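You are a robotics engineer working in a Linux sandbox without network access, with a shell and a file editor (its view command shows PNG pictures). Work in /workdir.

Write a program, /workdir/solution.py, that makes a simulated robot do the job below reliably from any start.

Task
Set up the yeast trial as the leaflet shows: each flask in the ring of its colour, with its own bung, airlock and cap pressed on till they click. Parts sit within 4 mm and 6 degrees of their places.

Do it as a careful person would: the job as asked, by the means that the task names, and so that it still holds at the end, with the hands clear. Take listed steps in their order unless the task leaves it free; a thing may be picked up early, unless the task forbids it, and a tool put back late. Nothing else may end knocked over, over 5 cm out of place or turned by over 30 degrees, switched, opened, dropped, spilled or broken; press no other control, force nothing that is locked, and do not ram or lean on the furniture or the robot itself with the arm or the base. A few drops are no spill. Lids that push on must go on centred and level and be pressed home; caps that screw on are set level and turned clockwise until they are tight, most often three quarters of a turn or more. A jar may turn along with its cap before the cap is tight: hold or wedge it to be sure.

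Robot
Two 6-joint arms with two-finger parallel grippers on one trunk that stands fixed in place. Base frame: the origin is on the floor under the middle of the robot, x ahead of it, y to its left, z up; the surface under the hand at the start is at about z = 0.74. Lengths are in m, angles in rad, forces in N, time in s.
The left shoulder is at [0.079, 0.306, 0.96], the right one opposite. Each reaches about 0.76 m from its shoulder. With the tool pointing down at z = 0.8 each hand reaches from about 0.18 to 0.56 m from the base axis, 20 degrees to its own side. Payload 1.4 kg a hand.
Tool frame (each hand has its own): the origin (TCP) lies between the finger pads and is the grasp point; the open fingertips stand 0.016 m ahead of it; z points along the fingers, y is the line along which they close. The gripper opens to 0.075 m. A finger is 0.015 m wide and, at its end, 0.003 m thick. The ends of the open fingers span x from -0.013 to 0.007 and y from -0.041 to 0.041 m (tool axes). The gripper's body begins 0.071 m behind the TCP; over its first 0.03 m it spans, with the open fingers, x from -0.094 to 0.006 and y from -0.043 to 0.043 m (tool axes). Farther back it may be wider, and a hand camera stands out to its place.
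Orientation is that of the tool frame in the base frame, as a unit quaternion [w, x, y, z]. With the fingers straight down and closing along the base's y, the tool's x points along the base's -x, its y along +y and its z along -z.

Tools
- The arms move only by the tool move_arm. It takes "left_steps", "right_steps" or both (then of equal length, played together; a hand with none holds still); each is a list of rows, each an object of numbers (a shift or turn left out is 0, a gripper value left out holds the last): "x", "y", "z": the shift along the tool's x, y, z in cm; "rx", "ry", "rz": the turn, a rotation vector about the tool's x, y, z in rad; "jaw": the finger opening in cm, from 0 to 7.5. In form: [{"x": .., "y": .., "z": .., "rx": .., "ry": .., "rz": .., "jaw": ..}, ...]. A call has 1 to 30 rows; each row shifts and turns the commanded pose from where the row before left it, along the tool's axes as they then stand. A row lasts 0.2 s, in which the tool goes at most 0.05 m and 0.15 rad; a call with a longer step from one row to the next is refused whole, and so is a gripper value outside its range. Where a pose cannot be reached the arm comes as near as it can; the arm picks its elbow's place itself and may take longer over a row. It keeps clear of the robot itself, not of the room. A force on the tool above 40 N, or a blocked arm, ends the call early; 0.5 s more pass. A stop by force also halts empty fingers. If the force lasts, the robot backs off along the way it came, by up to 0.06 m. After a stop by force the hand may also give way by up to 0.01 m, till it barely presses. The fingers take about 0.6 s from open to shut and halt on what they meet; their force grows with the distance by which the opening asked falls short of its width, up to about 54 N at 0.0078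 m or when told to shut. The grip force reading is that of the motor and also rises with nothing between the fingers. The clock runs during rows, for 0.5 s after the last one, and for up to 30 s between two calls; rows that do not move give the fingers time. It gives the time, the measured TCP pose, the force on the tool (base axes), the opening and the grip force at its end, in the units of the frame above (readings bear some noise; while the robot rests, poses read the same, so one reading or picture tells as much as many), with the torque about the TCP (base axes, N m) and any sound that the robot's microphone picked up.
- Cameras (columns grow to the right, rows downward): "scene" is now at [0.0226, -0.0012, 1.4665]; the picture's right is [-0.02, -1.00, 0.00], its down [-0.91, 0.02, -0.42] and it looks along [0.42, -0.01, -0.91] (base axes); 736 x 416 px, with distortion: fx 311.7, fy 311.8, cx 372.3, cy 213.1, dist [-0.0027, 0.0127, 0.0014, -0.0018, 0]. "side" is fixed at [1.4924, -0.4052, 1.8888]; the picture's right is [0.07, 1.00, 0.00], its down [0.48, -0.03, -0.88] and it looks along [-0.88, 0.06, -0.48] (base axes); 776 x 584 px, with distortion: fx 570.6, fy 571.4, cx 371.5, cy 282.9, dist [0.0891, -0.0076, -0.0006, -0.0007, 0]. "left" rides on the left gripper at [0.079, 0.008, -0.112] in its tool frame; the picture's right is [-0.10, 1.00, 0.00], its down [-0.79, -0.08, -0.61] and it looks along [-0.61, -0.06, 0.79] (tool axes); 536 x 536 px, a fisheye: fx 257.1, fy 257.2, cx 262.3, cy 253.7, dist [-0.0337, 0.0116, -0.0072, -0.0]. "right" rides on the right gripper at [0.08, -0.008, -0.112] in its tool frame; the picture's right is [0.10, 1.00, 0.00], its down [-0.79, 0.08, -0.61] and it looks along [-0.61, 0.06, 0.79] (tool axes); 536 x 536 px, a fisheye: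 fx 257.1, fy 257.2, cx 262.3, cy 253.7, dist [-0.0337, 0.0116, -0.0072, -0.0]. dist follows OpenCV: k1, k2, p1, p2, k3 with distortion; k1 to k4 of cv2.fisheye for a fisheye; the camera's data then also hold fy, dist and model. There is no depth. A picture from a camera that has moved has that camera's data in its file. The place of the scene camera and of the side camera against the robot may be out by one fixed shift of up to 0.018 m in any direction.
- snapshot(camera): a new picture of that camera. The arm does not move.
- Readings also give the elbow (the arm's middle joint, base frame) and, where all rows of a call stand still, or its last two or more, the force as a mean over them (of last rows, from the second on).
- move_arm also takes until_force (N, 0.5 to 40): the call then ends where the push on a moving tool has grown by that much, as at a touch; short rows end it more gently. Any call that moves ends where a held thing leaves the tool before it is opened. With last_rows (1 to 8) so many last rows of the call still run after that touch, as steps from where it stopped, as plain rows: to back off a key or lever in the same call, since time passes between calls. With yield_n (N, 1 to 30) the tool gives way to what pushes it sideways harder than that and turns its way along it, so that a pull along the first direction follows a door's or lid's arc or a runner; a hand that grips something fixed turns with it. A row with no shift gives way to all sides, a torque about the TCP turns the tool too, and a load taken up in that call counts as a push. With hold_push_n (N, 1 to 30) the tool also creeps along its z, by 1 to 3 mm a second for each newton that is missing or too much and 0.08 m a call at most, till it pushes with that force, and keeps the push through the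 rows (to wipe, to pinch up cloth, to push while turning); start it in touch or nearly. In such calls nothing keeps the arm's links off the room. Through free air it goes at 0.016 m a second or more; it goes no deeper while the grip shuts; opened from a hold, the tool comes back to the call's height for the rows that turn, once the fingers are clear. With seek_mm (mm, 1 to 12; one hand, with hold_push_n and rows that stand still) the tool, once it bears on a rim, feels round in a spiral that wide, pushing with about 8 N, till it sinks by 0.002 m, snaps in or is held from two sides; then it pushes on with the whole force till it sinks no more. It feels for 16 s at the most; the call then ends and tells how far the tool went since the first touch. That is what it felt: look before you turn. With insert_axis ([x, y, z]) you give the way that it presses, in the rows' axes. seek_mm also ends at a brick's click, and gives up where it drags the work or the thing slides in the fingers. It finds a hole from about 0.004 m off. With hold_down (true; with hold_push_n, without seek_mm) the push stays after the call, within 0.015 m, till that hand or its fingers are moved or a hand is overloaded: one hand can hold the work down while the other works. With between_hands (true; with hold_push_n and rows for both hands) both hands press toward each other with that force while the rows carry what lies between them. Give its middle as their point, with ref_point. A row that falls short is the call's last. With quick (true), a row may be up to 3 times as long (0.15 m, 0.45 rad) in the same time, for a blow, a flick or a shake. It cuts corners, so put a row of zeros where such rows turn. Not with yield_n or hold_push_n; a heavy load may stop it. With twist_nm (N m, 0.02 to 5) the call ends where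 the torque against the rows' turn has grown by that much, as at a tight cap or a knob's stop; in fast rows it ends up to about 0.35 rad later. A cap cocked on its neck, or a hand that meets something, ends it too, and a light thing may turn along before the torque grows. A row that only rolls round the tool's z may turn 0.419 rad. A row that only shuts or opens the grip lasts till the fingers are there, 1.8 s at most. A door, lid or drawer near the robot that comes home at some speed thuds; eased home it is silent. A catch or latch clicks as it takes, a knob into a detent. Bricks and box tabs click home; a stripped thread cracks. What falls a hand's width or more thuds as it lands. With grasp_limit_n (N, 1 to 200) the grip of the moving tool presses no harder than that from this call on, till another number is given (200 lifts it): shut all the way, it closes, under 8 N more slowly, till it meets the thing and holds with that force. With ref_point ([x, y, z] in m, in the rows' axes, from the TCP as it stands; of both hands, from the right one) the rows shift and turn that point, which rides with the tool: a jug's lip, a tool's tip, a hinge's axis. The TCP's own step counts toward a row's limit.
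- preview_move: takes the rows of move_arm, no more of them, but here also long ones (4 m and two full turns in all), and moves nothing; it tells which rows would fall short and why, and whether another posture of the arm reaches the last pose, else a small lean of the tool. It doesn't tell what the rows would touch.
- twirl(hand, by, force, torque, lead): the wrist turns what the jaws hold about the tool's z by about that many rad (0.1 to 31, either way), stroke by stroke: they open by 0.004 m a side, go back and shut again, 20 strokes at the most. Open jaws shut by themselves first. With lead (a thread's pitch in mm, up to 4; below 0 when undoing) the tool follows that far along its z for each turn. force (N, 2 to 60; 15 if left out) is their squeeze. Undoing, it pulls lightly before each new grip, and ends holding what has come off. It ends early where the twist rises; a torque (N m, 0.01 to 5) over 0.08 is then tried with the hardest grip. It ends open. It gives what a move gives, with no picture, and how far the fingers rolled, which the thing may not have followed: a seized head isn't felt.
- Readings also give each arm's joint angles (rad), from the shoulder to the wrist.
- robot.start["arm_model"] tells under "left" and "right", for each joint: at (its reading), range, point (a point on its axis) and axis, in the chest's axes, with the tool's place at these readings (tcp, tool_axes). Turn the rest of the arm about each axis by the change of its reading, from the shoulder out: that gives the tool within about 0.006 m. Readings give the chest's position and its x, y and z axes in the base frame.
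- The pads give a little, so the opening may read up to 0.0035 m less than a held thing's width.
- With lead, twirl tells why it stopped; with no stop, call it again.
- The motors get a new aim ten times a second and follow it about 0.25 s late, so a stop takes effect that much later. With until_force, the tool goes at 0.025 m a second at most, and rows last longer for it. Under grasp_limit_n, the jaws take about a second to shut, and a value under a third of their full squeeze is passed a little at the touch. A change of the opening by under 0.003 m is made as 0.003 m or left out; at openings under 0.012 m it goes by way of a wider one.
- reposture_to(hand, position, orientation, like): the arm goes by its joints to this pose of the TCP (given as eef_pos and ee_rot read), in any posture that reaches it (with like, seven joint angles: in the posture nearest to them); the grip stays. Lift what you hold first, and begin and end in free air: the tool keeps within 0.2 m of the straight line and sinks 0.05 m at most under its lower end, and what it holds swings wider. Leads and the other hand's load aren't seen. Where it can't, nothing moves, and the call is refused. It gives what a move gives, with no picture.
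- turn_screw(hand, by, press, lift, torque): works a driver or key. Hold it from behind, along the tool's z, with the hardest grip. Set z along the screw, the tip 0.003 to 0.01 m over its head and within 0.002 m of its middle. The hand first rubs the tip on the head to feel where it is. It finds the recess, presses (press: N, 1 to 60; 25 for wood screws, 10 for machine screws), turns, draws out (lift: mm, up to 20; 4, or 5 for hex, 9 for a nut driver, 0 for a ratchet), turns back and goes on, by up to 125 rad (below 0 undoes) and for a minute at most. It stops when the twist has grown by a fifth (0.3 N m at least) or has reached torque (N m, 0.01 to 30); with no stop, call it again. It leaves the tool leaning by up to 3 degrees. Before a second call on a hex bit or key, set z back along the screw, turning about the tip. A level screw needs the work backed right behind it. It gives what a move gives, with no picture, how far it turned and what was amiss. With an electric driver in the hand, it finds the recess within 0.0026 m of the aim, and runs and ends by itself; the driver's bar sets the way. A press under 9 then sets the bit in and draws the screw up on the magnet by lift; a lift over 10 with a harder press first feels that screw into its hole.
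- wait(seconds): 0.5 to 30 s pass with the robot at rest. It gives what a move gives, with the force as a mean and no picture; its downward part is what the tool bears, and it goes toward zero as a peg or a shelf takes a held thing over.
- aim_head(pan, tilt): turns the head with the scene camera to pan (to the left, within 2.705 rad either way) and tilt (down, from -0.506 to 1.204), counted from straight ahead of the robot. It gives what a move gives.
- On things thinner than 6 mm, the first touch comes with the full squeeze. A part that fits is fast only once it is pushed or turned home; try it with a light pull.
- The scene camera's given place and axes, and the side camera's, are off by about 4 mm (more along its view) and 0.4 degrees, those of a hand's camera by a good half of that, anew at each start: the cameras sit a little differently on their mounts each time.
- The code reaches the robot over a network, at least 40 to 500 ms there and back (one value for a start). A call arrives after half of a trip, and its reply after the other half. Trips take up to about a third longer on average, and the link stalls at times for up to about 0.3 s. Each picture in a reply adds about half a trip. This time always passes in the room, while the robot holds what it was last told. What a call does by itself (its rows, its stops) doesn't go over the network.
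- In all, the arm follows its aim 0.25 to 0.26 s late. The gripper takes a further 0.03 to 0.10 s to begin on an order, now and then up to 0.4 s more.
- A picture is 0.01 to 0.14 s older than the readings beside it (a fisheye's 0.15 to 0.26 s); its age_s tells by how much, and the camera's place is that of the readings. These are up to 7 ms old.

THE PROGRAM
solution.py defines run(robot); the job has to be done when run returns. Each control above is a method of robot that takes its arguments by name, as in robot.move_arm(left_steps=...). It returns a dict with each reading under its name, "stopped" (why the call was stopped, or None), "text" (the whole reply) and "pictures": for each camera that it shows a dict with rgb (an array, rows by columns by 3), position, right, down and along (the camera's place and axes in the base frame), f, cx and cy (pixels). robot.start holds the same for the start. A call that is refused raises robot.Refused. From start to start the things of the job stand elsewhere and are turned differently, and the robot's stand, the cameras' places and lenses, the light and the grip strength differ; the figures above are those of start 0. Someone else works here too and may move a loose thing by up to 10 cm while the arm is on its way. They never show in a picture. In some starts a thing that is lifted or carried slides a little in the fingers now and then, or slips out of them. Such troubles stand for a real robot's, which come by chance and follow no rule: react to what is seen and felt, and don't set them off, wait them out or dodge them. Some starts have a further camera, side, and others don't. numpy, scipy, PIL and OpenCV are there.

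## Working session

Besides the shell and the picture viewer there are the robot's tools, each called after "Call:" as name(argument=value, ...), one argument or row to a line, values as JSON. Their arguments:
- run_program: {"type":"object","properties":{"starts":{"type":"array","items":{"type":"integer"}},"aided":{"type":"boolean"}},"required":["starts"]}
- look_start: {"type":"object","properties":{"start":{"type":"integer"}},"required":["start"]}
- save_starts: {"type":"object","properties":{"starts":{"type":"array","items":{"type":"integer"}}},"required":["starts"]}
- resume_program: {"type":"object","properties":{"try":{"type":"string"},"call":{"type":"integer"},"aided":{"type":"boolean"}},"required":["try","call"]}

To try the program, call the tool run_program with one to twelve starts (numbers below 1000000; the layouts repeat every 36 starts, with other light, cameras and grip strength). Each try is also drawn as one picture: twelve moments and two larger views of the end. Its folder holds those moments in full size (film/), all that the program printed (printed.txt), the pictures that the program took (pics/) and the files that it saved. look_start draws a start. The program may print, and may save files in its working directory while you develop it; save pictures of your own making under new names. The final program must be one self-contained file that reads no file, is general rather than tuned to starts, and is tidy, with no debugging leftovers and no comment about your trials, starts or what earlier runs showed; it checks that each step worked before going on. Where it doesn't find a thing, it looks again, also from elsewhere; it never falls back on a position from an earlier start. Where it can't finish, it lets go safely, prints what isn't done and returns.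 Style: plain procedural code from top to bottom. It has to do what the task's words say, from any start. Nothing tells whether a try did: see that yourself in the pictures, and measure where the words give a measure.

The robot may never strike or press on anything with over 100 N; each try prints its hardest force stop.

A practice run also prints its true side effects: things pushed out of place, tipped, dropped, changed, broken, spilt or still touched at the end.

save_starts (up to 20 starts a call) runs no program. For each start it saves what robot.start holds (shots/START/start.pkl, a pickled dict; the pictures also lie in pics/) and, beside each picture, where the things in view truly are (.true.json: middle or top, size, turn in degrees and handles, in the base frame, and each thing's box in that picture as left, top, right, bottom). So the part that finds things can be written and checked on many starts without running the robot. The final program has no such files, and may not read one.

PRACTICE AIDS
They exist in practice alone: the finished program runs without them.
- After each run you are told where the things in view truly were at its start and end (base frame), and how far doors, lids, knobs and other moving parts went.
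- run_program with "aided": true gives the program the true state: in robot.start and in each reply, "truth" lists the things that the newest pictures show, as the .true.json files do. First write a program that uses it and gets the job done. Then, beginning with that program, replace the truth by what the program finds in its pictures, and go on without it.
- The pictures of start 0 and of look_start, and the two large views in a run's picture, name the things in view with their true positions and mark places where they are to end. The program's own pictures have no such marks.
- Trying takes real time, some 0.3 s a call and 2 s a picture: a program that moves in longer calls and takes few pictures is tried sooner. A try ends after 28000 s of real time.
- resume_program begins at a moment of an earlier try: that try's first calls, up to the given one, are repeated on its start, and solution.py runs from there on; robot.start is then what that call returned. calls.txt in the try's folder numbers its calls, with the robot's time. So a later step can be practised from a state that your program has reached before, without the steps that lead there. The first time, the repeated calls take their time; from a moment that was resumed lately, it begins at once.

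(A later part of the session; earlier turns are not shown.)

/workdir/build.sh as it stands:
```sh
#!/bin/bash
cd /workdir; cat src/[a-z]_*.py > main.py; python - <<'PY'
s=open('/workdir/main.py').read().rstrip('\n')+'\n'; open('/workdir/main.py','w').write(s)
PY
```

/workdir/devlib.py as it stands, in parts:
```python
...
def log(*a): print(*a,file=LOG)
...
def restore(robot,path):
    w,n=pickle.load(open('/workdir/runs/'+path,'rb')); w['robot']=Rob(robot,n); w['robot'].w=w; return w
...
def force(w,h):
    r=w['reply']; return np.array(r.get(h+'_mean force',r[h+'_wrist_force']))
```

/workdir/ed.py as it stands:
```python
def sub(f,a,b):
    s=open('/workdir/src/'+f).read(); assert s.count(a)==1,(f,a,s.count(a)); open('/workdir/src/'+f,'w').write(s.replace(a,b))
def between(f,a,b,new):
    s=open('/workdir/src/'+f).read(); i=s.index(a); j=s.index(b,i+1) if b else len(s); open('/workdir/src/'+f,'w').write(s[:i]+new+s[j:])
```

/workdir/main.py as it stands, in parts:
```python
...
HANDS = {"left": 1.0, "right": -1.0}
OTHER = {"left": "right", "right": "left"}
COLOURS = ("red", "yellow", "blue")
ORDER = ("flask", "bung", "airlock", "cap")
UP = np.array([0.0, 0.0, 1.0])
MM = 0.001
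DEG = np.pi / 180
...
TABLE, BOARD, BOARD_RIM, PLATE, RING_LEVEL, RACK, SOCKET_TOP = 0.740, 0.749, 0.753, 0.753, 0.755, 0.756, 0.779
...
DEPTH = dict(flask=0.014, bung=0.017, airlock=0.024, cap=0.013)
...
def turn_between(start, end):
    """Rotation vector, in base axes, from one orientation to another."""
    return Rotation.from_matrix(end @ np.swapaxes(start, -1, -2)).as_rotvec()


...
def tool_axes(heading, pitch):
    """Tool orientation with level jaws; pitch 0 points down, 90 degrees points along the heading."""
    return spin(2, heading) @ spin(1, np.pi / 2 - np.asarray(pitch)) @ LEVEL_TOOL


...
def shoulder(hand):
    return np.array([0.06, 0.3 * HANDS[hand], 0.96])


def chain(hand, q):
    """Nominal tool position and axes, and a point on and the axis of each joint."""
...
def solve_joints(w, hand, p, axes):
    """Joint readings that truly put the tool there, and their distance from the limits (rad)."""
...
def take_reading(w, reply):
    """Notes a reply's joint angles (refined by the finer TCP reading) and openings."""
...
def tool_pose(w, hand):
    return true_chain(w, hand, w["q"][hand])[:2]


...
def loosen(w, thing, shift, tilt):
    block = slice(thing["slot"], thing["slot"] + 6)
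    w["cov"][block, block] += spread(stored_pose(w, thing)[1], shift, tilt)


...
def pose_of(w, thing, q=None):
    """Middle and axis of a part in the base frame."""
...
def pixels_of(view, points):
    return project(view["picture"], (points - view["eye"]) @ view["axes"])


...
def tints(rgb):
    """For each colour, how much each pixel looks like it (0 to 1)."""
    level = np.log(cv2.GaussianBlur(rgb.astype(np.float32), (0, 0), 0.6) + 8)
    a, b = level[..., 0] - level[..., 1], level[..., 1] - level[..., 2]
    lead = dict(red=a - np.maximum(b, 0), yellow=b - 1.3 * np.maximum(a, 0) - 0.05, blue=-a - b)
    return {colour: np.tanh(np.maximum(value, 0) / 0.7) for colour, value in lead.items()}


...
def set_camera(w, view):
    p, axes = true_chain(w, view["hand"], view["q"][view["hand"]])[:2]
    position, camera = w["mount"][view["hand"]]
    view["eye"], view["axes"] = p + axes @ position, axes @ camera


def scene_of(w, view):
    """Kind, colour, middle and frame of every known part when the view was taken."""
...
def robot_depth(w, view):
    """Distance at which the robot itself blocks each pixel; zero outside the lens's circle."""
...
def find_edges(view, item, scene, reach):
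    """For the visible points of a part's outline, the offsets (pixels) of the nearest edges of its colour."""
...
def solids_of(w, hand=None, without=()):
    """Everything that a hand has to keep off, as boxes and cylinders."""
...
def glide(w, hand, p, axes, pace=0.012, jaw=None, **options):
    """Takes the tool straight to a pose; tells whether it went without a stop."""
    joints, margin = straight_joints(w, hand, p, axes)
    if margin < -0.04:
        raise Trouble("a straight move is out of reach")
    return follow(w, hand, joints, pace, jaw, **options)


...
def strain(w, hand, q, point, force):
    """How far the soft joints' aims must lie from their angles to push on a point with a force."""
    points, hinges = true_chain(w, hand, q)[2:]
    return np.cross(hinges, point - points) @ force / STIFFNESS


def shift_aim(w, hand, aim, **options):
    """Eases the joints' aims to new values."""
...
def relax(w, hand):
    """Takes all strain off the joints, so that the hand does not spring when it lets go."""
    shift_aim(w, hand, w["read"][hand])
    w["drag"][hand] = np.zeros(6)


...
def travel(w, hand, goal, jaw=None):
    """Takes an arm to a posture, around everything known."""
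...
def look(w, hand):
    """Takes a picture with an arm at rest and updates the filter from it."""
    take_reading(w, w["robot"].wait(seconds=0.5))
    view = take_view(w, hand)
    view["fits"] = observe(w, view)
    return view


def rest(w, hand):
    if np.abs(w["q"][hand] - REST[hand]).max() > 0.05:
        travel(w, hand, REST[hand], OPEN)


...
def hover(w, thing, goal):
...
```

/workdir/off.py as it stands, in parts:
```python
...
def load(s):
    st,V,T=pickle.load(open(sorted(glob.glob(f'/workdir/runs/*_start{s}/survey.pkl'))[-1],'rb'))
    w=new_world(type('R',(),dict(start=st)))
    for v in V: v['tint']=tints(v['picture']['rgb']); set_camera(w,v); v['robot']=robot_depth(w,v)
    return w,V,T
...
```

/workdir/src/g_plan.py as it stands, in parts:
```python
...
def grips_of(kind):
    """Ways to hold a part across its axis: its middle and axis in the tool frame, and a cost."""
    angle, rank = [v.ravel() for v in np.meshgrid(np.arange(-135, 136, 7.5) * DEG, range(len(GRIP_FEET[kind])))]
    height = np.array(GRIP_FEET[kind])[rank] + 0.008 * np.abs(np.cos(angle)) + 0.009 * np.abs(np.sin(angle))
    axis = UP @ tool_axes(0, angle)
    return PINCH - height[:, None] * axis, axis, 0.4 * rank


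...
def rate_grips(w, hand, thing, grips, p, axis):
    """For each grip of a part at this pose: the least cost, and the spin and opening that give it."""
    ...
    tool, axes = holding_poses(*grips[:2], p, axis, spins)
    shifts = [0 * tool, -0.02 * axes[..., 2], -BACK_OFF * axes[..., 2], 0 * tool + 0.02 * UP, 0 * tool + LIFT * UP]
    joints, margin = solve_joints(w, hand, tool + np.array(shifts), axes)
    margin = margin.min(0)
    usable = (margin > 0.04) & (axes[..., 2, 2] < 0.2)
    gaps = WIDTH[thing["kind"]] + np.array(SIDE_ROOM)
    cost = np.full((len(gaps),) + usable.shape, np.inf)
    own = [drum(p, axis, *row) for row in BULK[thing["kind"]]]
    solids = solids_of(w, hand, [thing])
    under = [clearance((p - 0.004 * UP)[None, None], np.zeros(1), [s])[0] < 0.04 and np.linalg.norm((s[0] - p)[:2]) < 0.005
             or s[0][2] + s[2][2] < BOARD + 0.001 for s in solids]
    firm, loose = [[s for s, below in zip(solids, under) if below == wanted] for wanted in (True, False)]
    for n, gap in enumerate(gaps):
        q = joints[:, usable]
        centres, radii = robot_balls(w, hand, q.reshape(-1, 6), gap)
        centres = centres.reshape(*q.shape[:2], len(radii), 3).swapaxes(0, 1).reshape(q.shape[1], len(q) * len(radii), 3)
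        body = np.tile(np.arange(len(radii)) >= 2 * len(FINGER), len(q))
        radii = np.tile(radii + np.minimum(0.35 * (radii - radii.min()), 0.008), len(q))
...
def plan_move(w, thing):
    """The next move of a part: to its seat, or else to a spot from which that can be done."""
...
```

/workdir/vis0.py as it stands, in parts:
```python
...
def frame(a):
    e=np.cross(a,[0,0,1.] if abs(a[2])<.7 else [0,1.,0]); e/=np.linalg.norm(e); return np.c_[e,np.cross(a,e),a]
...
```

```bash
cd /workdir && grep -v "look#" runs/012_start2/log.txt | cut -c1-200; sed -n 6,15p runs/012_start2/c.txt | cut -c1-170
```

```text
== flask left 0.21132637916226968 [array([[0.02, 0.  , 0.04]]), array([[-0.61,  0.  , -0.79]]), array([0.])] None
gap {'left': 0.0344, 'right': 0.075} 54.8 [21.33 -0.04 39.51] [-0.61  0.   -0.79] ([0.521, 0.548, 0.861], 0, [0.8, 0.921])
watch True
[22.31  0.52 40.72] [-0.65 -0.01 -0.76] ([0.432, 0.086, 0.836], 1, [0.776, 0.897])
miss [-0.29 -0.49 18.06 -0.36 -0.16] ([0.432, 0.085, 0.829], 3, [0.767, 0.892])
CK hover_flask 73
half [ 0.77 -0.43 14.25 -0.98 -0.13] [-1.52  0.22  1.56] ([0.433, 0.085, 0.826], 3, [0.764, 0.888])
down [-0.    1.56  3.27 -0.71 -0.41] [-1.98  0.71  3.33] ([0.431, 0.087, 0.815], 2, [0.754, 0.877])
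per N [ 0.    0.29  0.23  0.62 -0.22  0.  ]
0 [-0.25  1.44  3.04 -0.53 -0.56] [-0.54  0.3   2.54] [-0.04  0.5   0.02 -0.55 -0.33  0.37]
1 [-0.12  1.44  2.97 -0.57 -0.55] [-0.34 -0.06  2.93] [-0.08  0.78  0.22  0.14 -0.57  0.37]
relaxed [-0.05  0.41  3.35 -0.62 -0.26] ([0.431, 0.087, 0.815], 2, [0.754, 0.877])
end [ 2.42 -0.19  1.22 -0.23  0.69] ([0.433, 0.086, 0.814], 0, [0.754, 0.874])
CK done_flask 92
== bung left 0.2880162270894136 [array([[0.  , 0.  , 0.02]]), array([[-0.38,  0.  , -0.92]]), array([0.])] None
gap {'left': 0.0302, 'right': 0.075} 10.2 [ 3.15  0.02 21.84] [-0.41  0.   -0.91] ([0.446, 0.379, 0.819], 0, [0.803, 0.835])
watch True
[ 3.46  0.03 21.23] [-0.41 -0.   -0.91] ([0.432, 0.087, 0.905], 3, [0.887, 0.922])
miss [-0.07 -0.14 20.22 -0.31  0.34] ([0.432, 0.086, 0.893], 3, [0.876, 0.911])
CK hover_bung 124
half [-0.21 -0.35 11.51 -0.16  0.46] [0.83 0.15 2.59] ([0.432, 0.086, 0.884], 3, [0.867, 0.902])
down [ 1.96 -1.06  7.81 -1.13  0.39] [-0.33  0.76  4.  ] ([0.434, 0.085, 0.881], 4, [0.863, 0.898])
per N [ 0.    0.29  0.22  0.36 -0.    0.  ]
0 [ 0.53 -1.08  7.29 -0.82  0.35] [-1.12  0.56  1.64] [-0.08  0.55  0.59 -0.68 -0.13  0.03]
2 [-0.01 -0.42  6.5  -0.73  0.2 ] [-0.62  0.56  3.48] [-0.13  1.12  0.89  0.04 -0.23  0.03]
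4 [-0.26 -0.57  5.17 -0.51  0.16] [-1.03  0.51  5.18] [-0.04  1.48  1.4   0.72 -0.15  0.05]
6 [-0.42 -0.46  4.87 -0.42  0.1 ] [-0.46  0.39  6.89] [-0.03  2.    1.9   1.35 -0.16  0.06]
8 [-0.73  0.02  3.25 -0.35 -0.02] [-0.41  0.37  8.9 ] [-0.1   2.49  2.13  2.26 -0.25  0.05]
10 [-0.75  0.04  2.55 -0.39 -0.  ] [ 0.61 -0.07 11.21] [-0.1   3.08  2.39  3.22 -0.25  0.06]
12 [-0.67  0.07  2.15 -0.3  -0.07] [-1.52  0.87 11.5 ] [-0.05  3.53  2.95  3.85 -0.28  0.07]
14 [-0.85  0.98  1.44 -0.23 -0.11] [-0.44  0.54 13.6 ] [-0.06  4.13  3.22  4.64 -0.27  0.07]
17 [-1.78  1.47  0.41  0.06 -0.25] [-1.85  1.06 15.99] [-0.05  4.89  3.89  5.52 -0.28  0.02]
  #149 move_arm None ['heard: snap']
20 [-1.85  1.91 -3.93  0.14 -0.41] [ 0.66 -0.17 16.54] [-0.07  5.42  4.06  7.31 -0.39  0.03]
24 [-3.61  2.68 -6.77  0.8  -0.88] [ 0.1   0.1  21.39] [-0.12  6.11  5.16  8.21 -0.5   0.03]
relaxed [ 0.91  0.02 -0.71  1.58  1.48] ([0.434, 0.085, 0.872], 0, [0.856, 0.888])
end [-0.13 -0.76 -0.32  0.54  0.29] ([0.433, 0.085, 0.872], 0, [0.856, 0.888])
CK done_bung 161
47 wait {'seconds': 0.5} 62.0 l [0.5223, 0.5446, 0.8562] g0.0549 f0.0 F[-3.2, -1.2, 0.3] r [0.2153, -0.4611, 0.9811] g0.075 f0.0 F[0.5, -0.7, -0.1] []
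49 move_arm {'left_steps': 2} 63.4 l [0.5231, 0.5456, 0.8558] g0.0549 f0.0 F[4.8, 2.6, 0.8] []
50 move_arm {'left_steps': 2} 64.5 l [0.5218, 0.5459, 0.8552] g0.0549 f0.0 F[5.3, 2.5, -1.0] []
51 move_arm {'left_steps': 2} 65.5 l [0.5204, 0.5452, 0.8531] g0.0549 f0.1 F[1.7, -0.1, 0.3] []
52 move_arm {'left_steps': 2} 66.5 l [0.5201, 0.5455, 0.8536] g0.0549 f0.1 F[-0.3, -0.2, -0.8] []
53 move_arm {'left_steps': 3, 'grasp_limit_n': 200} 68.0 l [0.5202, 0.5459, 0.8536] g0.0344 f54.6 F[1.6, 0.6, 1.0] []
54 wait {'seconds': 0.8} 69.4 l [0.5202, 0.5459, 0.8536] g0.0344 f54.5 F[0.3, 0.5, 0.0] r [0.2152, -0.461, 0.9811] g0.075 f0.0 F[0.0, 0.0, 1.0] []
55 move_arm {'left_steps': 3} 70.7 l [0.52, 0.5469, 0.8543] g0.0344 f55.2 F[-6.8, -4.2, -1.9] []
56 move_arm {'left_steps': 7} 72.7 l [0.5193, 0.5451, 0.9058] g0.0344 f55.3 F[-7.0, -3.8, -4.0] []
57 wait {'seconds': 0.5} 73.8 l [0.5193, 0.5453, 0.9061] g0.0344 f54.8 F[0.0, 0.2, -4.0] r [0.2151, -0.461, 0.9811] g0.075 f0.1 F[0.7, -0.2, 0.7] []
```

```bash
cd /workdir; cat >> off.py <<'EOF'
def lv(run,n):
    "a logged look: (world after it, view)"
    v,png,w=pickle.load(open(f'/workdir/runs/{run}/v{n:03d}.pkl','rb')); v['picture']['rgb']=cv2.imdecode(png,1); v['tint']=tints(v['picture']['rgb']); set_camera(w,v); v['robot']=robot_depth(w,v); return w,v
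def zoom(w,v,key,half=55,k=5,dz=None):
    it=scene_of(w,v)[key]; kind,colour,p,frame=it; c=pixels_of(v,(p+frame[:,2]*(dz if dz is not None else .04 if kind=='flask' else 0))[None])[0]
    M=np.array([[k,0,k*(half-c[0])],[0,k,k*(half-c[1])]]); src=(255*(v['picture']['rgb'][:,:,::-1]/255.)**.7).astype(np.uint8)
    im=cv2.warpAffine(np.ascontiguousarray(src),M,(int(2*half*k),)*2,flags=cv2.INTER_CUBIC); e=find_edges(v,it,scene_of(w,v).values(),2)
    if e:
        for u,o,g in zip(e['pixels'],e['offset'],e['found']): cv2.circle(im,tuple((M@np.r_[u,1]).round().astype(int).tolist()),2,(0,255,0) if g and abs(o)<.5 else ((255,0,255) if o>0 else (255,255,0)) if g else (0,0,0),-1)
    return im
def grid(ims,c,name='/workdir/view/s.png'):
    ims=list(ims)
    while len(ims)%c: ims.append(np.zeros_like(ims[0]))
    cv2.imwrite(name,np.vstack([np.hstack(ims[i:i+c]) for i in range(0,len(ims),c)]))
EOF
grep "look#" runs/012_start2/log.txt | cut -c1-120; OPENBLAS_NUM_THREADS=1 python - <<'EOF'
from off import *
import glob
N=sorted(int(f[-7:-4]) for f in glob.glob('runs/012_start2/v*.pkl')); print(N)
ims=[zoom(*lv('012_start2',n),('flask','blue'),55,4) for n in (48,58,65,67)]+[zoom(*lv('012_start2',n),('bung','blue'),55,4) for n in N if 100<n<125][:8]
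grid(ims,4)
EOF
```

```text
  look#42 l fr29/0.97 fy48/0.94 fb58/0.90 by77/0.86
  look#45 l fy54/0.94 fb68/0.79 by90/0.89
  look#48 l fy60/0.93 fb74/0.96 by101/0.96
  look#58 l fr48/0.98 fy52/0.90 fb45/0.91 by47/1.00
  look#61 l rr58/0.93 ry47/0.77 rb125/0.79 fy30/0.97 fb47/0.00 ar60/0.97 ay94/0.95 cr35/1.00
  look#65 r rr139/0.96 ry157/0.77 rb115/0.62 fb36/1.00 ay130/0.91
  look#67 l rr61/0.97 ry51/0.78 rb108/0.81 fy30/0.90 fb45/0.00 ar35/0.97 ay100/0.86 cr37/1.00
  look#73 r rr141/0.93 ry157/0.78 rb109/0.61 fb34/0.88 ay130/0.83
  look#76 r rr141/0.93 ry157/0.80 rb102/0.63 ay130/0.79
  look#79 r rr141/0.79 ry157/0.69 rb110/0.49 ay130/0.82
  look#86 r rr141/0.82 ry157/0.72 rb109/0.52 fb25/0.92 ay130/0.81
  look#90 l rr62/0.89 ry63/0.75 rb112/0.71 fy28/0.93 fb58/0.67 ar31/0.97 ay88/0.80 cr34/1.00 cy25/0.96
  look#92 r rr141/0.87 ry157/0.73 rb112/0.55 fb60/0.97 ay130/0.82
  look#96 l br69/0.99 bb81/0.96
  look#99 l br77/0.94 bb93/0.96
  look#102 l br87/0.94 bb105/0.94
  look#111 l br71/0.94 by30/0.83 bb64/1.00
  look#114 l rr130/0.88 ry131/0.65 rb116/0.71 bb64/0.94 ay68/0.93 cy33/1.00
  look#118 r rr65/0.80 ry119/0.80 rb111/0.60 fb54/0.91 bb64/0.64 ay108/0.87
  look#120 l rr130/0.93 ry136/0.66 rb117/0.79 fb32/0.41 bb64/0.94 ay75/0.91 cy34/1.00
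  look#124 r rr66/0.76 ry119/0.79 rb110/0.58 fb54/0.91 bb58/0.84 ay108/0.84
  look#127 r rr65/0.77 ry120/0.79 rb110/0.63 fb54/0.91 bb57/0.61 ay108/0.83
  look#130 r rr65/0.75 ry120/0.77 rb109/0.66 fb54/0.43 bb51/0.57 ay108/0.82
  look#155 r rr60/0.82 ry119/0.82 rb109/0.71 fb43/0.88 bb42/0.50 ay108/0.79
  look#159 l rr127/0.89 ry128/0.62 rb114/0.75 fb37/0.38 bb78/0.72 ar41/0.85 ay74/0.96 cy33/1.00
  look#161 r rr60/0.78 ry119/0.81 rb109/0.65 fb42/0.88 bb78/0.60 ay108/0.78
[42, 45, 48, 58, 61, 65, 67, 73, 76, 79, 86, 90, 92, 96, 99, 102, 111, 114, 118, 120, 124, 127, 130, 155, 159, 161]
```

View /workdir/view/s.png

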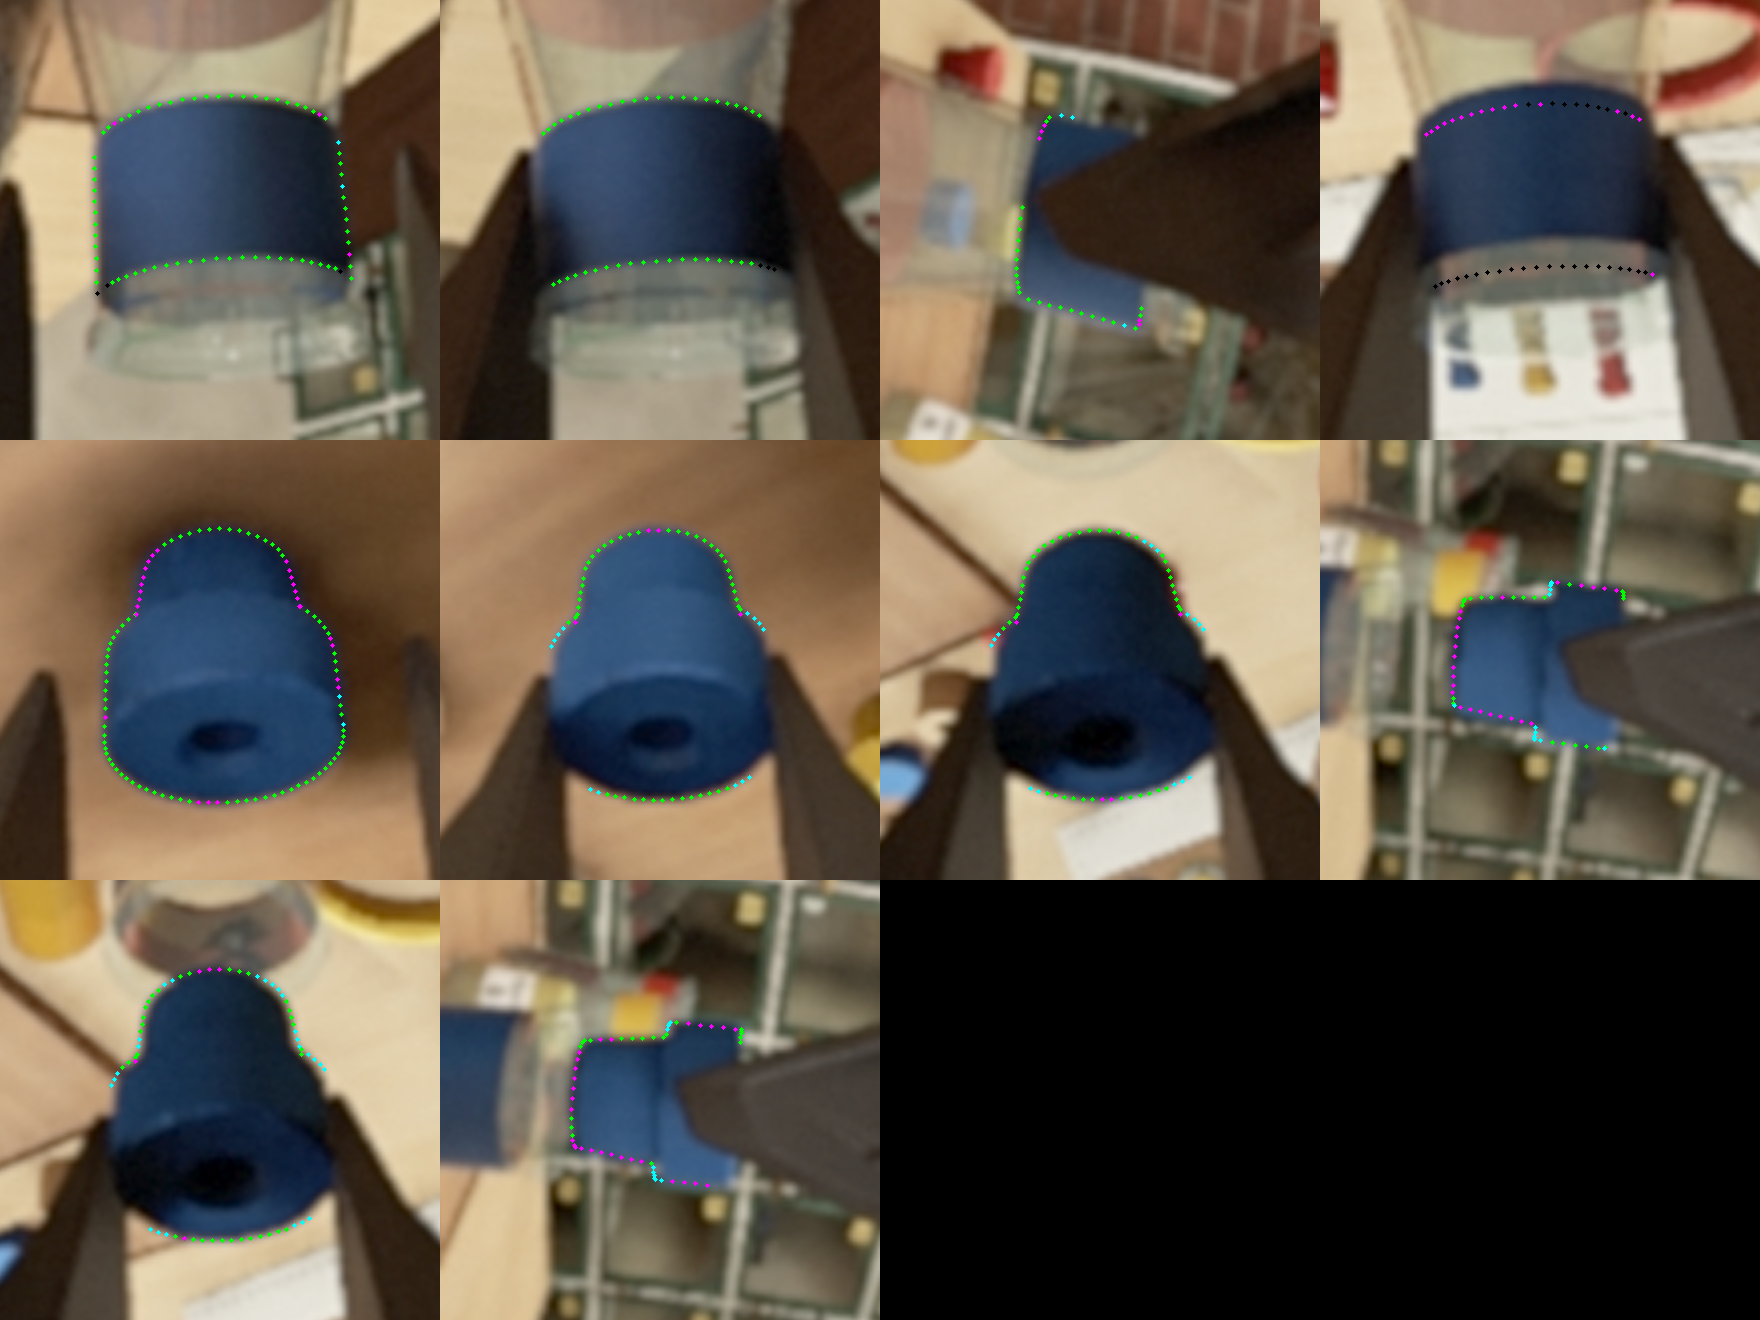

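```bash
cd /workdir && cp solution.py exp_stack.py && cat > solution.py <<'EOF'
import sys; sys.path.insert(0,'/workdir')
from devlib import *
def run(robot):
    w=restore(robot,'009_start2/ck_survey.pkl'); r=w['robot']; h='left'
    c=pose_of(w,w['things']['ring','red'])[0]
    for name,c,hd,pt,mode in (('near',np.array([.39,.27,TABLE]),-5,42,'plain'),('far',c*[1,1,0]+PLATE*UP,-18,22,'plain'),('far',c*[1,1,0]+PLATE*UP,-18,42,'plain'),('far',c*[1,1,0]+PLATE*UP,-18,42,'hold'),('far',c*[1,1,0]+PLATE*UP,-18,42,'both')):
        A=tool_axes(hd*DEG,pt*DEG); p=c-A@[.005,0,.016]
        travel(w,h,solve_joints(w,h,p+.06*UP,A)[0],0.0); glide(w,h,p+.005*UP,A,.006); glide(w,h,p-.003*UP,A,.003)
        q0=w['read'][h].copy(); tip=tool_pose(w,h)[0]+A@[.005,0,.016]; S=strain(w,h,q0,tip,-UP); log('pose',name,hd,pt,mode,S/DEG)
        def rep(F):
            take_reading(w,r.wait(seconds=.5)); t,R=tool_pose(w,h); P,Q=chain(h,np.array([w['aim'][h],w['read'][h]]))[:2]
            log(F,'F',force(w,h),'d',(w['aim'][h]-w['read'][h])/DEG,'err',round(np.linalg.norm(P[0]-P[1])*1000),round(np.linalg.norm(turn_between(Q[0],Q[1]))/DEG,1),'tip',(t+R@[.005,0,.016]-tip)*1000)
        if mode=='plain':
            for F in (10,12,14,16,18,20,22,24,27,30,33):
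                ok=shift_aim(w,h,q0+F*S); rep(F)
                if not ok: break
        else:
            if mode=='both': shift_aim(w,h,q0+9*S); rep(9)
            for F in (12,20,20):
                x=r.move_arm(left_steps=[{}]*30,hold_push_n=F,insert_axis=(-UP@A).tolist()); take_reading(w,x); log(x['time'],x['left_wrist_force'],x.get('left_mean force')); rep(F)
            x=r.move_arm(left_steps=[dict(zip('xyz',(UP@A*1.0).tolist()))]*10); take_reading(w,x); w['aim'][h]=w['read'][h]; log((tool_pose(w,h)[0]-p)*1000); continue
        relax(w,h); glide(w,h,p+.06*UP,A)
EOF
```

```text
(no output)
```

Call:
resume_program(
  try="009_start2",
  call=39,
)

```text
start 2: the program crashed; ended at 82 s after 18 calls; force stops 0; side effects: yt carrier is still touched; picture: runs/013_start2/film.png
truly, at the start (base frame, m): flask carrier middle [0.521, 0.106, 0.755], turned -169.0 degrees; trial flask middle [0.614, 0.518, 0.809], turned 172.0 degrees; trial flask middle [0.576, 0.406, 0.809], turned -50.0 degrees; trial flask middle [0.522, 0.549, 0.809], turned -88.0 degrees; bored bung middle [0.368, 0.445, 0.756], turned -117.0 degrees; airlock middle [0.611, -0.037, 0.757], turned 160.0 degrees; dust cap middle [0.507, -0.209, 0.757], turned -11.0 degrees; bored bung middle [0.455, 0.512, 0.765], turned -6.0 degrees; airlock middle [0.461, 0.007, 0.756], turned -123.0 degrees; dust cap middle [0.418, -0.196, 0.757], turned -17.0 degrees; bored bung middle [0.447, 0.379, 0.765], turned 167.0 degrees; airlock middle [0.535, -0.353, 0.756], turned -42.0 degrees; dust cap middle [0.652, -0.191, 0.757], turned 26.0 degrees; parts board middle [0.547, -0.192, 0.759], turned -93.0 degrees; parts board middle [0.545, 0.467, 0.746], turned -88.0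 degrees
truly, at the end (base frame, m): flask carrier middle [0.549, 0.069, 0.755], turned 177.0 degrees; trial flask middle [0.614, 0.518, 0.809], turned 172.0 degrees; trial flask middle [0.576, 0.406, 0.809], turned -50.0 degrees; trial flask middle [0.522, 0.549, 0.809], turned -88.0 degrees; bored bung middle [0.368, 0.445, 0.756], turned -117.0 degrees; airlock middle [0.611, -0.037, 0.757], turned 160.0 degrees; dust cap middle [0.507, -0.209, 0.757], turned -11.0 degrees; bored bung middle [0.455, 0.512, 0.765], turned -6.0 degrees; airlock middle [0.46, 0.0, 0.756], turned -115.0 degrees; dust cap middle [0.418, -0.196, 0.757], turned -17.0 degrees; bored bung middle [0.447, 0.379, 0.765], turned 167.0 degrees; airlock middle [0.535, -0.353, 0.756], turned -42.0 degrees; dust cap middle [0.652, -0.191, 0.757], turned 26.0 degrees; leaflet middle [0.854, 0.039, 0.873], turned -82.0 degrees; parts board middle [0.547, -0.192, 0.759], turned -93.0 degrees; parts board middle [0.545, 0.467, 0.746], turned -88.0 degrees
Traceback (most recent call last):
  File "solution.py", line 8, in run
    travel(w,h,solve_joints(w,h,p+.06*UP,A)[0],0.0); glide(w,h,p+.005*UP,A,.006); glide(w,h,p-.003*UP,A,.003)
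                                                     ~~~~~^^^^^^^^^^^^^^^^^^^^^^
  File "/workdir/main.py", line 763, in glide
    raise Trouble("a straight move is out of reach")
main.Trouble: a straight move is out of reach
```

```bash
cd /workdir && cut -c1-330 runs/013_start2/log.txt
```

```text
pose near -5 42 plain [ 0.    0.23  0.15  0.77 -0.01  0.  ]
10 F [-1.58 -0.1  11.15] d [ 0.07  2.28  1.26  7.67 -0.21  0.22] err 57 11.2 tip [-2.08  1.57 -1.01]
12 F [-3.28  0.62 14.15] d [ 0.    2.68  1.48  9.11 -0.22  0.23] err 67 13.3 tip [-3.34  1.36 -1.82]
14 F [-1.29  0.54 14.64] d [ 0.01  3.06  1.67 10.83 -0.24  0.24] err 78 15.6 tip [-3.89  1.43 -2.25]
16 F [-1.32  0.45 17.04] d [-0.04  3.57  1.98 12.22 -0.29  0.24] err 89 17.8 tip [-4.17  1.55 -2.29]
18 F [-3.33  0.47 20.35] d [-0.1   4.    2.34 13.56 -0.44  0.37] err 100 19.9 tip [-4.51  2.14 -2.65]
  #53 move_arm None ["left hand out of reach, approached as far as the arm can: row 1 (row 1: the arm would meet the robot's body; short by 0.004 m and 0.017 rad)"]
20 F [-2.85  0.92 19.97] d [0. 0. 0. 0. 0. 0.] err 0 0.0 tip [-4.51  2.14 -2.65]
```

```bash
cd /workdir; python - <<'EOF'
s=open('solution.py').read()
i=s.index("    for name,c,hd"); j=s.index("\n",i)
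s=s[:i]+"    c=np.array([.6,.26,TABLE])\n    for name,c,hd,pt,mode in (('far',c,-5,25,'plain'),('far',c,-5,45,'plain'),('far',c,-5,42,'hold')):"+s[j:]
s=s.replace("(10,12,14,16,18,20,22,24,27,30,33)","(5,10,14,18,21,24,27,30,33)")
s=s.replace("                ok=shift_aim(w,h,q0+F*S); rep(F)\n                if not ok: break","                ok=shift_aim(w,h,q0+F*S); rep(F)\n                if not ok and not w['robot'].calls[-2][3]['stopped']: w['aim'][h]=q0+F*S\n                if not ok: break")
s=s.replace("relax(w,h);","[shift_aim(w,h,(w['aim'][h]+w['read'][h])/2) for _ in range(3)]; relax(w,h);")
open('solution.py','w').write(s)
EOF
```

```text
(no output)
```

Call:
resume_program(
  try="009_start2",
  call=39,
)

```text
start 2: the program ran to its end; ended at 138 s after 48 calls; force stops 0; side effects: none; picture: runs/014_start2/film.png
truly, at the start (base frame, m): flask carrier middle [0.521, 0.106, 0.755], turned -169.0 degrees; trial flask middle [0.614, 0.518, 0.809], turned 172.0 degrees; trial flask middle [0.576, 0.406, 0.809], turned -50.0 degrees; trial flask middle [0.522, 0.549, 0.809], turned -88.0 degrees; bored bung middle [0.368, 0.445, 0.756], turned -117.0 degrees; airlock middle [0.611, -0.037, 0.757], turned 160.0 degrees; dust cap middle [0.507, -0.209, 0.757], turned -11.0 degrees; bored bung middle [0.455, 0.512, 0.765], turned -6.0 degrees; airlock middle [0.461, 0.007, 0.756], turned -123.0 degrees; dust cap middle [0.418, -0.196, 0.757], turned -17.0 degrees; bored bung middle [0.447, 0.379, 0.765], turned 167.0 degrees; airlock middle [0.535, -0.353, 0.756], turned -42.0 degrees; dust cap middle [0.652, -0.191, 0.757], turned 26.0 degrees; parts board middle [0.547, -0.192, 0.759], turned -93.0 degrees; parts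 board middle [0.545, 0.467, 0.746], turned -88.0 degrees
truly, at the end (base frame, m): flask carrier middle [0.521, 0.106, 0.755], turned -169.0 degrees; trial flask middle [0.614, 0.518, 0.809], turned 172.0 degrees; trial flask middle [0.576, 0.406, 0.809], turned -50.0 degrees; trial flask middle [0.522, 0.549, 0.809], turned -88.0 degrees; bored bung middle [0.368, 0.445, 0.756], turned -117.0 degrees; airlock middle [0.611, -0.037, 0.757], turned 160.0 degrees; dust cap middle [0.507, -0.209, 0.757], turned -11.0 degrees; bored bung middle [0.455, 0.512, 0.765], turned -6.0 degrees; airlock middle [0.461, 0.007, 0.756], turned -123.0 degrees; dust cap middle [0.418, -0.196, 0.757], turned -17.0 degrees; bored bung middle [0.447, 0.379, 0.765], turned 167.0 degrees; airlock middle [0.535, -0.353, 0.756], turned -42.0 degrees; dust cap middle [0.652, -0.191, 0.757], turned 26.0 degrees; parts board middle [0.545, 0.467, 0.746], turned -88.0 degrees; leaflet middle [0.854, 0.039, 0.873], turned -82.0 degrees; filter sheet middle [0.575, -0.637, 0.81], turned -90.0 degrees
```

```bash
cd /workdir && cut -c1-330 runs/014_start2/log.txt
```

```text
pose far -5 25 plain [ 0.    0.38  0.21  0.36 -0.01  0.01]
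5 F [-0.4   0.16  5.39] d [ 0.01  1.81  1.13  1.59 -0.24  0.04] err 31 4.5 tip [-0.77  0.61 -0.58]
10 F [-0.95  0.46  9.44] d [ 0.01  3.71  2.01  3.43 -0.31  0.07] err 61 9.2 tip [-1.6   0.05 -1.34]
14 F [-0.76  0.02 13.23] d [ 0.03  5.11  2.89  4.68 -0.37  0.1 ] err 84 12.7 tip [-2.54  0.15 -2.4 ]
18 F [-0.17  0.47 17.45] d [ 0.03  6.63  3.5   6.09 -0.42  0.13] err 106 16.2 tip [-4.    0.26 -3.51]
21 F [-0.02  0.24 20.08] d [ 0.03  7.4   4.75  6.35 -0.46  0.21] err 122 18.5 tip [-5.24  0.4  -4.53]
24 F [-1.59  0.21 22.63] d [ 0.05  8.52  4.99  7.43 -0.51  0.23] err 136 21.0 tip [-7.59  0.61 -6.62]
27 F [ 1.15  0.03 25.91] d [ 0.08  9.75  5.23  8.9  -0.52  0.25] err 153 23.9 tip [-7.9   0.54 -7.4 ]
  #57 move_arm stopped in row 2 (left hand): the arm was blocked (hand on something outside); the commanded pose is now the measured one ['stopped in row 2 (left hand): the arm was blocked (hand on something outside); the commanded pose is now the measured one']
30 F [-1.13  0.05  3.38] d [-0.04  0.   -0.01 -0.01  0.01 -0.  ] err 0 0.0 tip [-0.44 -0.4  -0.12]
pose far -5 45 plain [0.   0.38 0.23 0.85 0.   0.  ]
5 F [-0.42  0.11  8.34] d [-0.02  1.81  1.08  4.16  0.02  0.13] err 43 7.1 tip [-1.18  0.15 -1.53]
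10 F [-1.62 -0.11 12.45] d [-0.03  3.67  2.04  8.23 -0.08  0.26] err 84 14.0 tip [-3.43  0.77 -3.51]
  #71 move_arm stopped in row 4 (left hand): the arm was blocked (hand on something outside); the commanded pose is now the measured one ['stopped in row 4 (left hand): the arm was blocked (hand on something outside); the commanded pose is now the measured one']
14 F [-0.24 -0.3   0.33] d [-0.01 -0.02  0.05 -1.4   0.   -0.12] err 6 1.4 tip [1.49 0.49 1.15]
pose far -5 42 hold [ 0.    0.38  0.23  0.78 -0.01  0.01]
119.0 [-15.3, 1.8, 15.2] [-13.96, 1.55, 14.29]
12 F [-14.52   1.66  15.43] d [ 0.04  0.52 -0.18 -2.84 -0.43  0.08] err 10 2.5 tip [ 0.04 -0.35 -1.19]
126.7 [-21.8, 2.2, 22.6] [-21.12, 1.99, 22.1]
20 F [-21.65   2.16  23.52] d [ 0.04  0.32  0.04 -2.97 -0.43  0.08] err 10 2.6 tip [ 0.22 -0.36 -2.12]
134.5 [-20.4, 1.8, 22.4] [-20.72, 2.02, 22.69]
20 F [-20.67   2.24  23.  ] d [ 0.05  0.3   0.17 -3.19 -0.43  0.08] err 10 2.8 tip [ 0.17 -0.35 -2.12]
[-0.99 -0.5  54.26]
```

```bash
cd /workdir; cat lst.py | head -20; cat > t6.py <<'EOF'
from off import *
import json
w=dict(x=np.zeros(200))
for s in range(36):
    T=[json.load(open(f)) for f in glob.glob(f'shots/{s}/**/*.true.json',recursive=True)]; T=sum([t if isinstance(t,list) else t.get('things',[]) for t in T],[])
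    c=[t for t in T if t['name']=='flask carrier'][0]; y=np.radians(c['yaw']); out=f"{s} {c['centre'][:2]} {c['yaw']:.0f}"
    worst=0
    for i in (-1,0,1):
        p=np.array(c['centre'])+i*.0912*np.array([np.cos(y),np.sin(y),0]); L=[]
        for z in (.88,.955):
            best=9
            for h in HANDS:
                d=p-shoulder(h); pt=np.arange(0,80,2)*DEG; A=tool_axes(np.arctan2(d[1],d[0]),pt); P=np.tile([p[0],p[1],z],(len(pt),1)); q,m=solve_joints(w,h,P,A)
                if (m>.06).any(): k=np.argmax(m>.06); S=strain(w,h,q[k],P[0],-UP); best=min(best,S[3]*10)
            L.append(best)
        worst=max(worst,*L); out+=f" {np.round(np.array(L)*1000).astype(int)}"
    if worst>.075: print(out)
EOF
OPENBLAS_NUM_THREADS=1 python t6.py
```

```text
import pickle, numpy as np, json, glob
def truth(s):
    out={}
    for f in sorted(glob.glob(f'shots/{s}/pics/*.true.json')):
        for t in json.load(open(f))['things']:
            out[(t['name'],tuple(t['centre']))]=t
    return list(out.values())
if __name__=='__main__':
  for s in range(36):
    d=pickle.load(open(f'shots/{s}/start.pkl','rb'))
    p=d['pictures']
    print(s,'cams',{c:(p[c]['rgb'].shape[:2],round(p[c]['f'])) for c in p},'scene',np.round(p['scene']['position'],2), 'side',np.round(p['side']['position'],2) if 'side' in p else None,'L',np.round(d['left_eef_pos'],2),'R',np.round(d['right_eef_pos'],2),d.get('head pan, tilt'))
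1 [0.527, 0.111] -166 [74 98] [-2 32] [-44 -19]
2 [0.521, 0.106] -169 [74 98] [-2 32] [-44 -27]
3 [0.508, 0.077] 139 [ 82 106] [-2 32] [-44 -36]
4 [0.561, 0.122] 172 [113 135] [32 58] [-44 -10]
5 [0.482, -0.013] 165 [66 98] [ 7 41] [-44 -10]
7 [0.454, 0.017] -23 [-44 -44] [-19  15] [49 82]
8 [0.45, -0.013] 14 [-44 -36] [-19  15] [58 82]
14 [0.522, -0.002] -155 [ 98 121] [49 74] [-36  -2]
17 [0.483, 0.027] 156 [ 82 106] [-2 32] [-44 -27]
19 [0.472, -0.062] -2 [-44 -36] [-27   7] [49 82]
20 [0.594, -0.001] 78 [49 82] [106 128] [ 90 113]
22 [0.505, 0.002] 6 [-36  -2] [32 66] [ 98 121]
23 [0.471, -0.007] -163 [66 90] [ 7 32] [-44 -27]
28 [0.527, -0.047] -178 [106 128] [32 58] [-44 -10]
34 [0.498, 0.03] -39 [-44 -27] [15 41] [74 98]
```

```bash
cd /workdir && python - <<'EOF'
import sys; sys.path.insert(0,'/workdir')
from ed import *
sub('g_plan.py','    solids = solids_of(w, hand, [thing])\n','    solids = solids_of(w, None, [thing])\n')
s=open('exp_stack.py').read()
s=s.replace("'009_start2/ck_survey.pkl'","'012_start2/ck_done_bung.pkl'").replace("for kind in ORDER:","for kind in ORDER[2:]:")
s=s.replace("heard='click' in","heard='snap' in").replace("heard|='click' in","heard|='snap' in").replace("(0,2,4,6,8,10,12,14,17,20,24)","range(0,24,1)")
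s=s.replace("        m=plan_move(w,t); h=m['hand']; o=OTHER[h]; log(","        [rest(w,h) for h in HANDS]; m=plan_move(w,t); h=m['hand']; o=OTHER[h]; log(")
s=s.replace("        relax(w,h); loosen","        [shift_aim(w,h,(w['aim'][h]+w['read'][h])/2) for _ in range(3)]; relax(w,h); loosen")
s=s.replace("        gap=hover(","        if m['goal'] is not None: return\n        gap=hover(").replace("; look(w,h); D=DEPTH","; loosen(w,t,MM,DEG); look(w,h); D=DEPTH")
open('solution.py','w').write(s)
EOF
./build.sh; OPENBLAS_NUM_THREADS=1 python - <<'EOF'
from off import *
w,n=pickle.load(open('runs/012_start2/ck_done_bung.pkl','rb'))
m=plan_move(w,w['things']['airlock','blue']); print({k:v for k,v in m.items() if k!='thing'})
for c in COLOURS:
    t=w['things']['airlock',c]; g=grips_of('airlock'); print(c,pose_of(w,t),[ (lambda k:(np.round(k.min(),2),np.isfinite(k).sum()))(rate_grips(w,h,t,g,*pose_of(w,t))[0]) for h in HANDS])
EOF
```

```text
{'cost': np.float64(1.0489189527012441), 'hand': 'right', 'grip': [array([[-0.013,  0.   ,  0.019]]), array([[ 0.707,  0.   , -0.707]]), array([0.])], 'spin': np.float64(3.141592653589793), 'gap': np.float64(0.049199999999999994), 'goal': None}
red (array([ 0.606, -0.035,  0.756]), array([ 0.378,  0.922, -0.085])) [(np.float64(inf), np.int64(0)), (np.float64(0.48), np.int64(2))]
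yellow (array([0.455, 0.009, 0.756]), array([ 0.839, -0.542, -0.051])) [(np.float64(0.37), np.int64(5)), (np.float64(0.36), np.int64(13))]
blue (array([ 0.529, -0.35 ,  0.755]), array([-0.7  , -0.714, -0.028])) [(np.float64(inf), np.int64(0)), (np.float64(0.14), np.int64(27))]
```

Call:
resume_program(
  try="012_start2",
  call=161,
  aided=true,
)

```text
start 2: the program ran to its end; ended at 431 s after 174 calls; force stops 0; side effects: none; picture: runs/015_start2/film.png
truly, at the start (base frame, m): flask carrier middle [0.521, 0.106, 0.755], turned -169.0 degrees; trial flask middle [0.614, 0.518, 0.809], turned 172.0 degrees; trial flask middle [0.576, 0.406, 0.809], turned -50.0 degrees; trial flask middle [0.522, 0.549, 0.809], turned -88.0 degrees; bored bung middle [0.368, 0.445, 0.756], turned -117.0 degrees; airlock middle [0.611, -0.037, 0.757], turned 160.0 degrees; dust cap middle [0.507, -0.209, 0.757], turned -11.0 degrees; bored bung middle [0.455, 0.512, 0.765], turned -6.0 degrees; airlock middle [0.461, 0.007, 0.756], turned -123.0 degrees; dust cap middle [0.418, -0.196, 0.757], turned -17.0 degrees; bored bung middle [0.447, 0.379, 0.765], turned 167.0 degrees; airlock middle [0.535, -0.353, 0.756], turned -42.0 degrees; dust cap middle [0.652, -0.191, 0.757], turned 26.0 degrees; parts board middle [0.547, -0.192, 0.759], turned -93.0 degrees; parts board middle [0.545, 0.467, 0.746], turned -88.0 degrees
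truly, at the end (base frame, m): flask carrier middle [0.522, 0.105, 0.755], turned -169.0 degrees; trial flask middle [0.614, 0.518, 0.809], turned 172.0 degrees; trial flask middle [0.576, 0.406, 0.809], turned -50.0 degrees; trial flask middle [0.433, 0.085, 0.814], turned -118.0 degrees; bored bung middle [0.368, 0.445, 0.756], turned -117.0 degrees; airlock middle [0.611, -0.037, 0.757], turned 160.0 degrees; dust cap middle [0.506, -0.209, 0.757], turned -11.0 degrees; bored bung middle [0.455, 0.512, 0.765], turned -6.0 degrees; airlock middle [0.461, 0.007, 0.756], turned -123.0 degrees; dust cap middle [0.418, -0.196, 0.757], turned -17.0 degrees; bored bung middle [0.433, 0.086, 0.872], turned 78.0 degrees; airlock middle [0.433, 0.086, 0.907], turned 172.0 degrees; dust cap middle [0.433, 0.086, 0.946], turned 76.0 degrees; parts board middle [0.545, 0.467, 0.746], turned -88.0 degrees; parts board middle [0.546, -0.191, 0.759], turned -93.0 degrees
```

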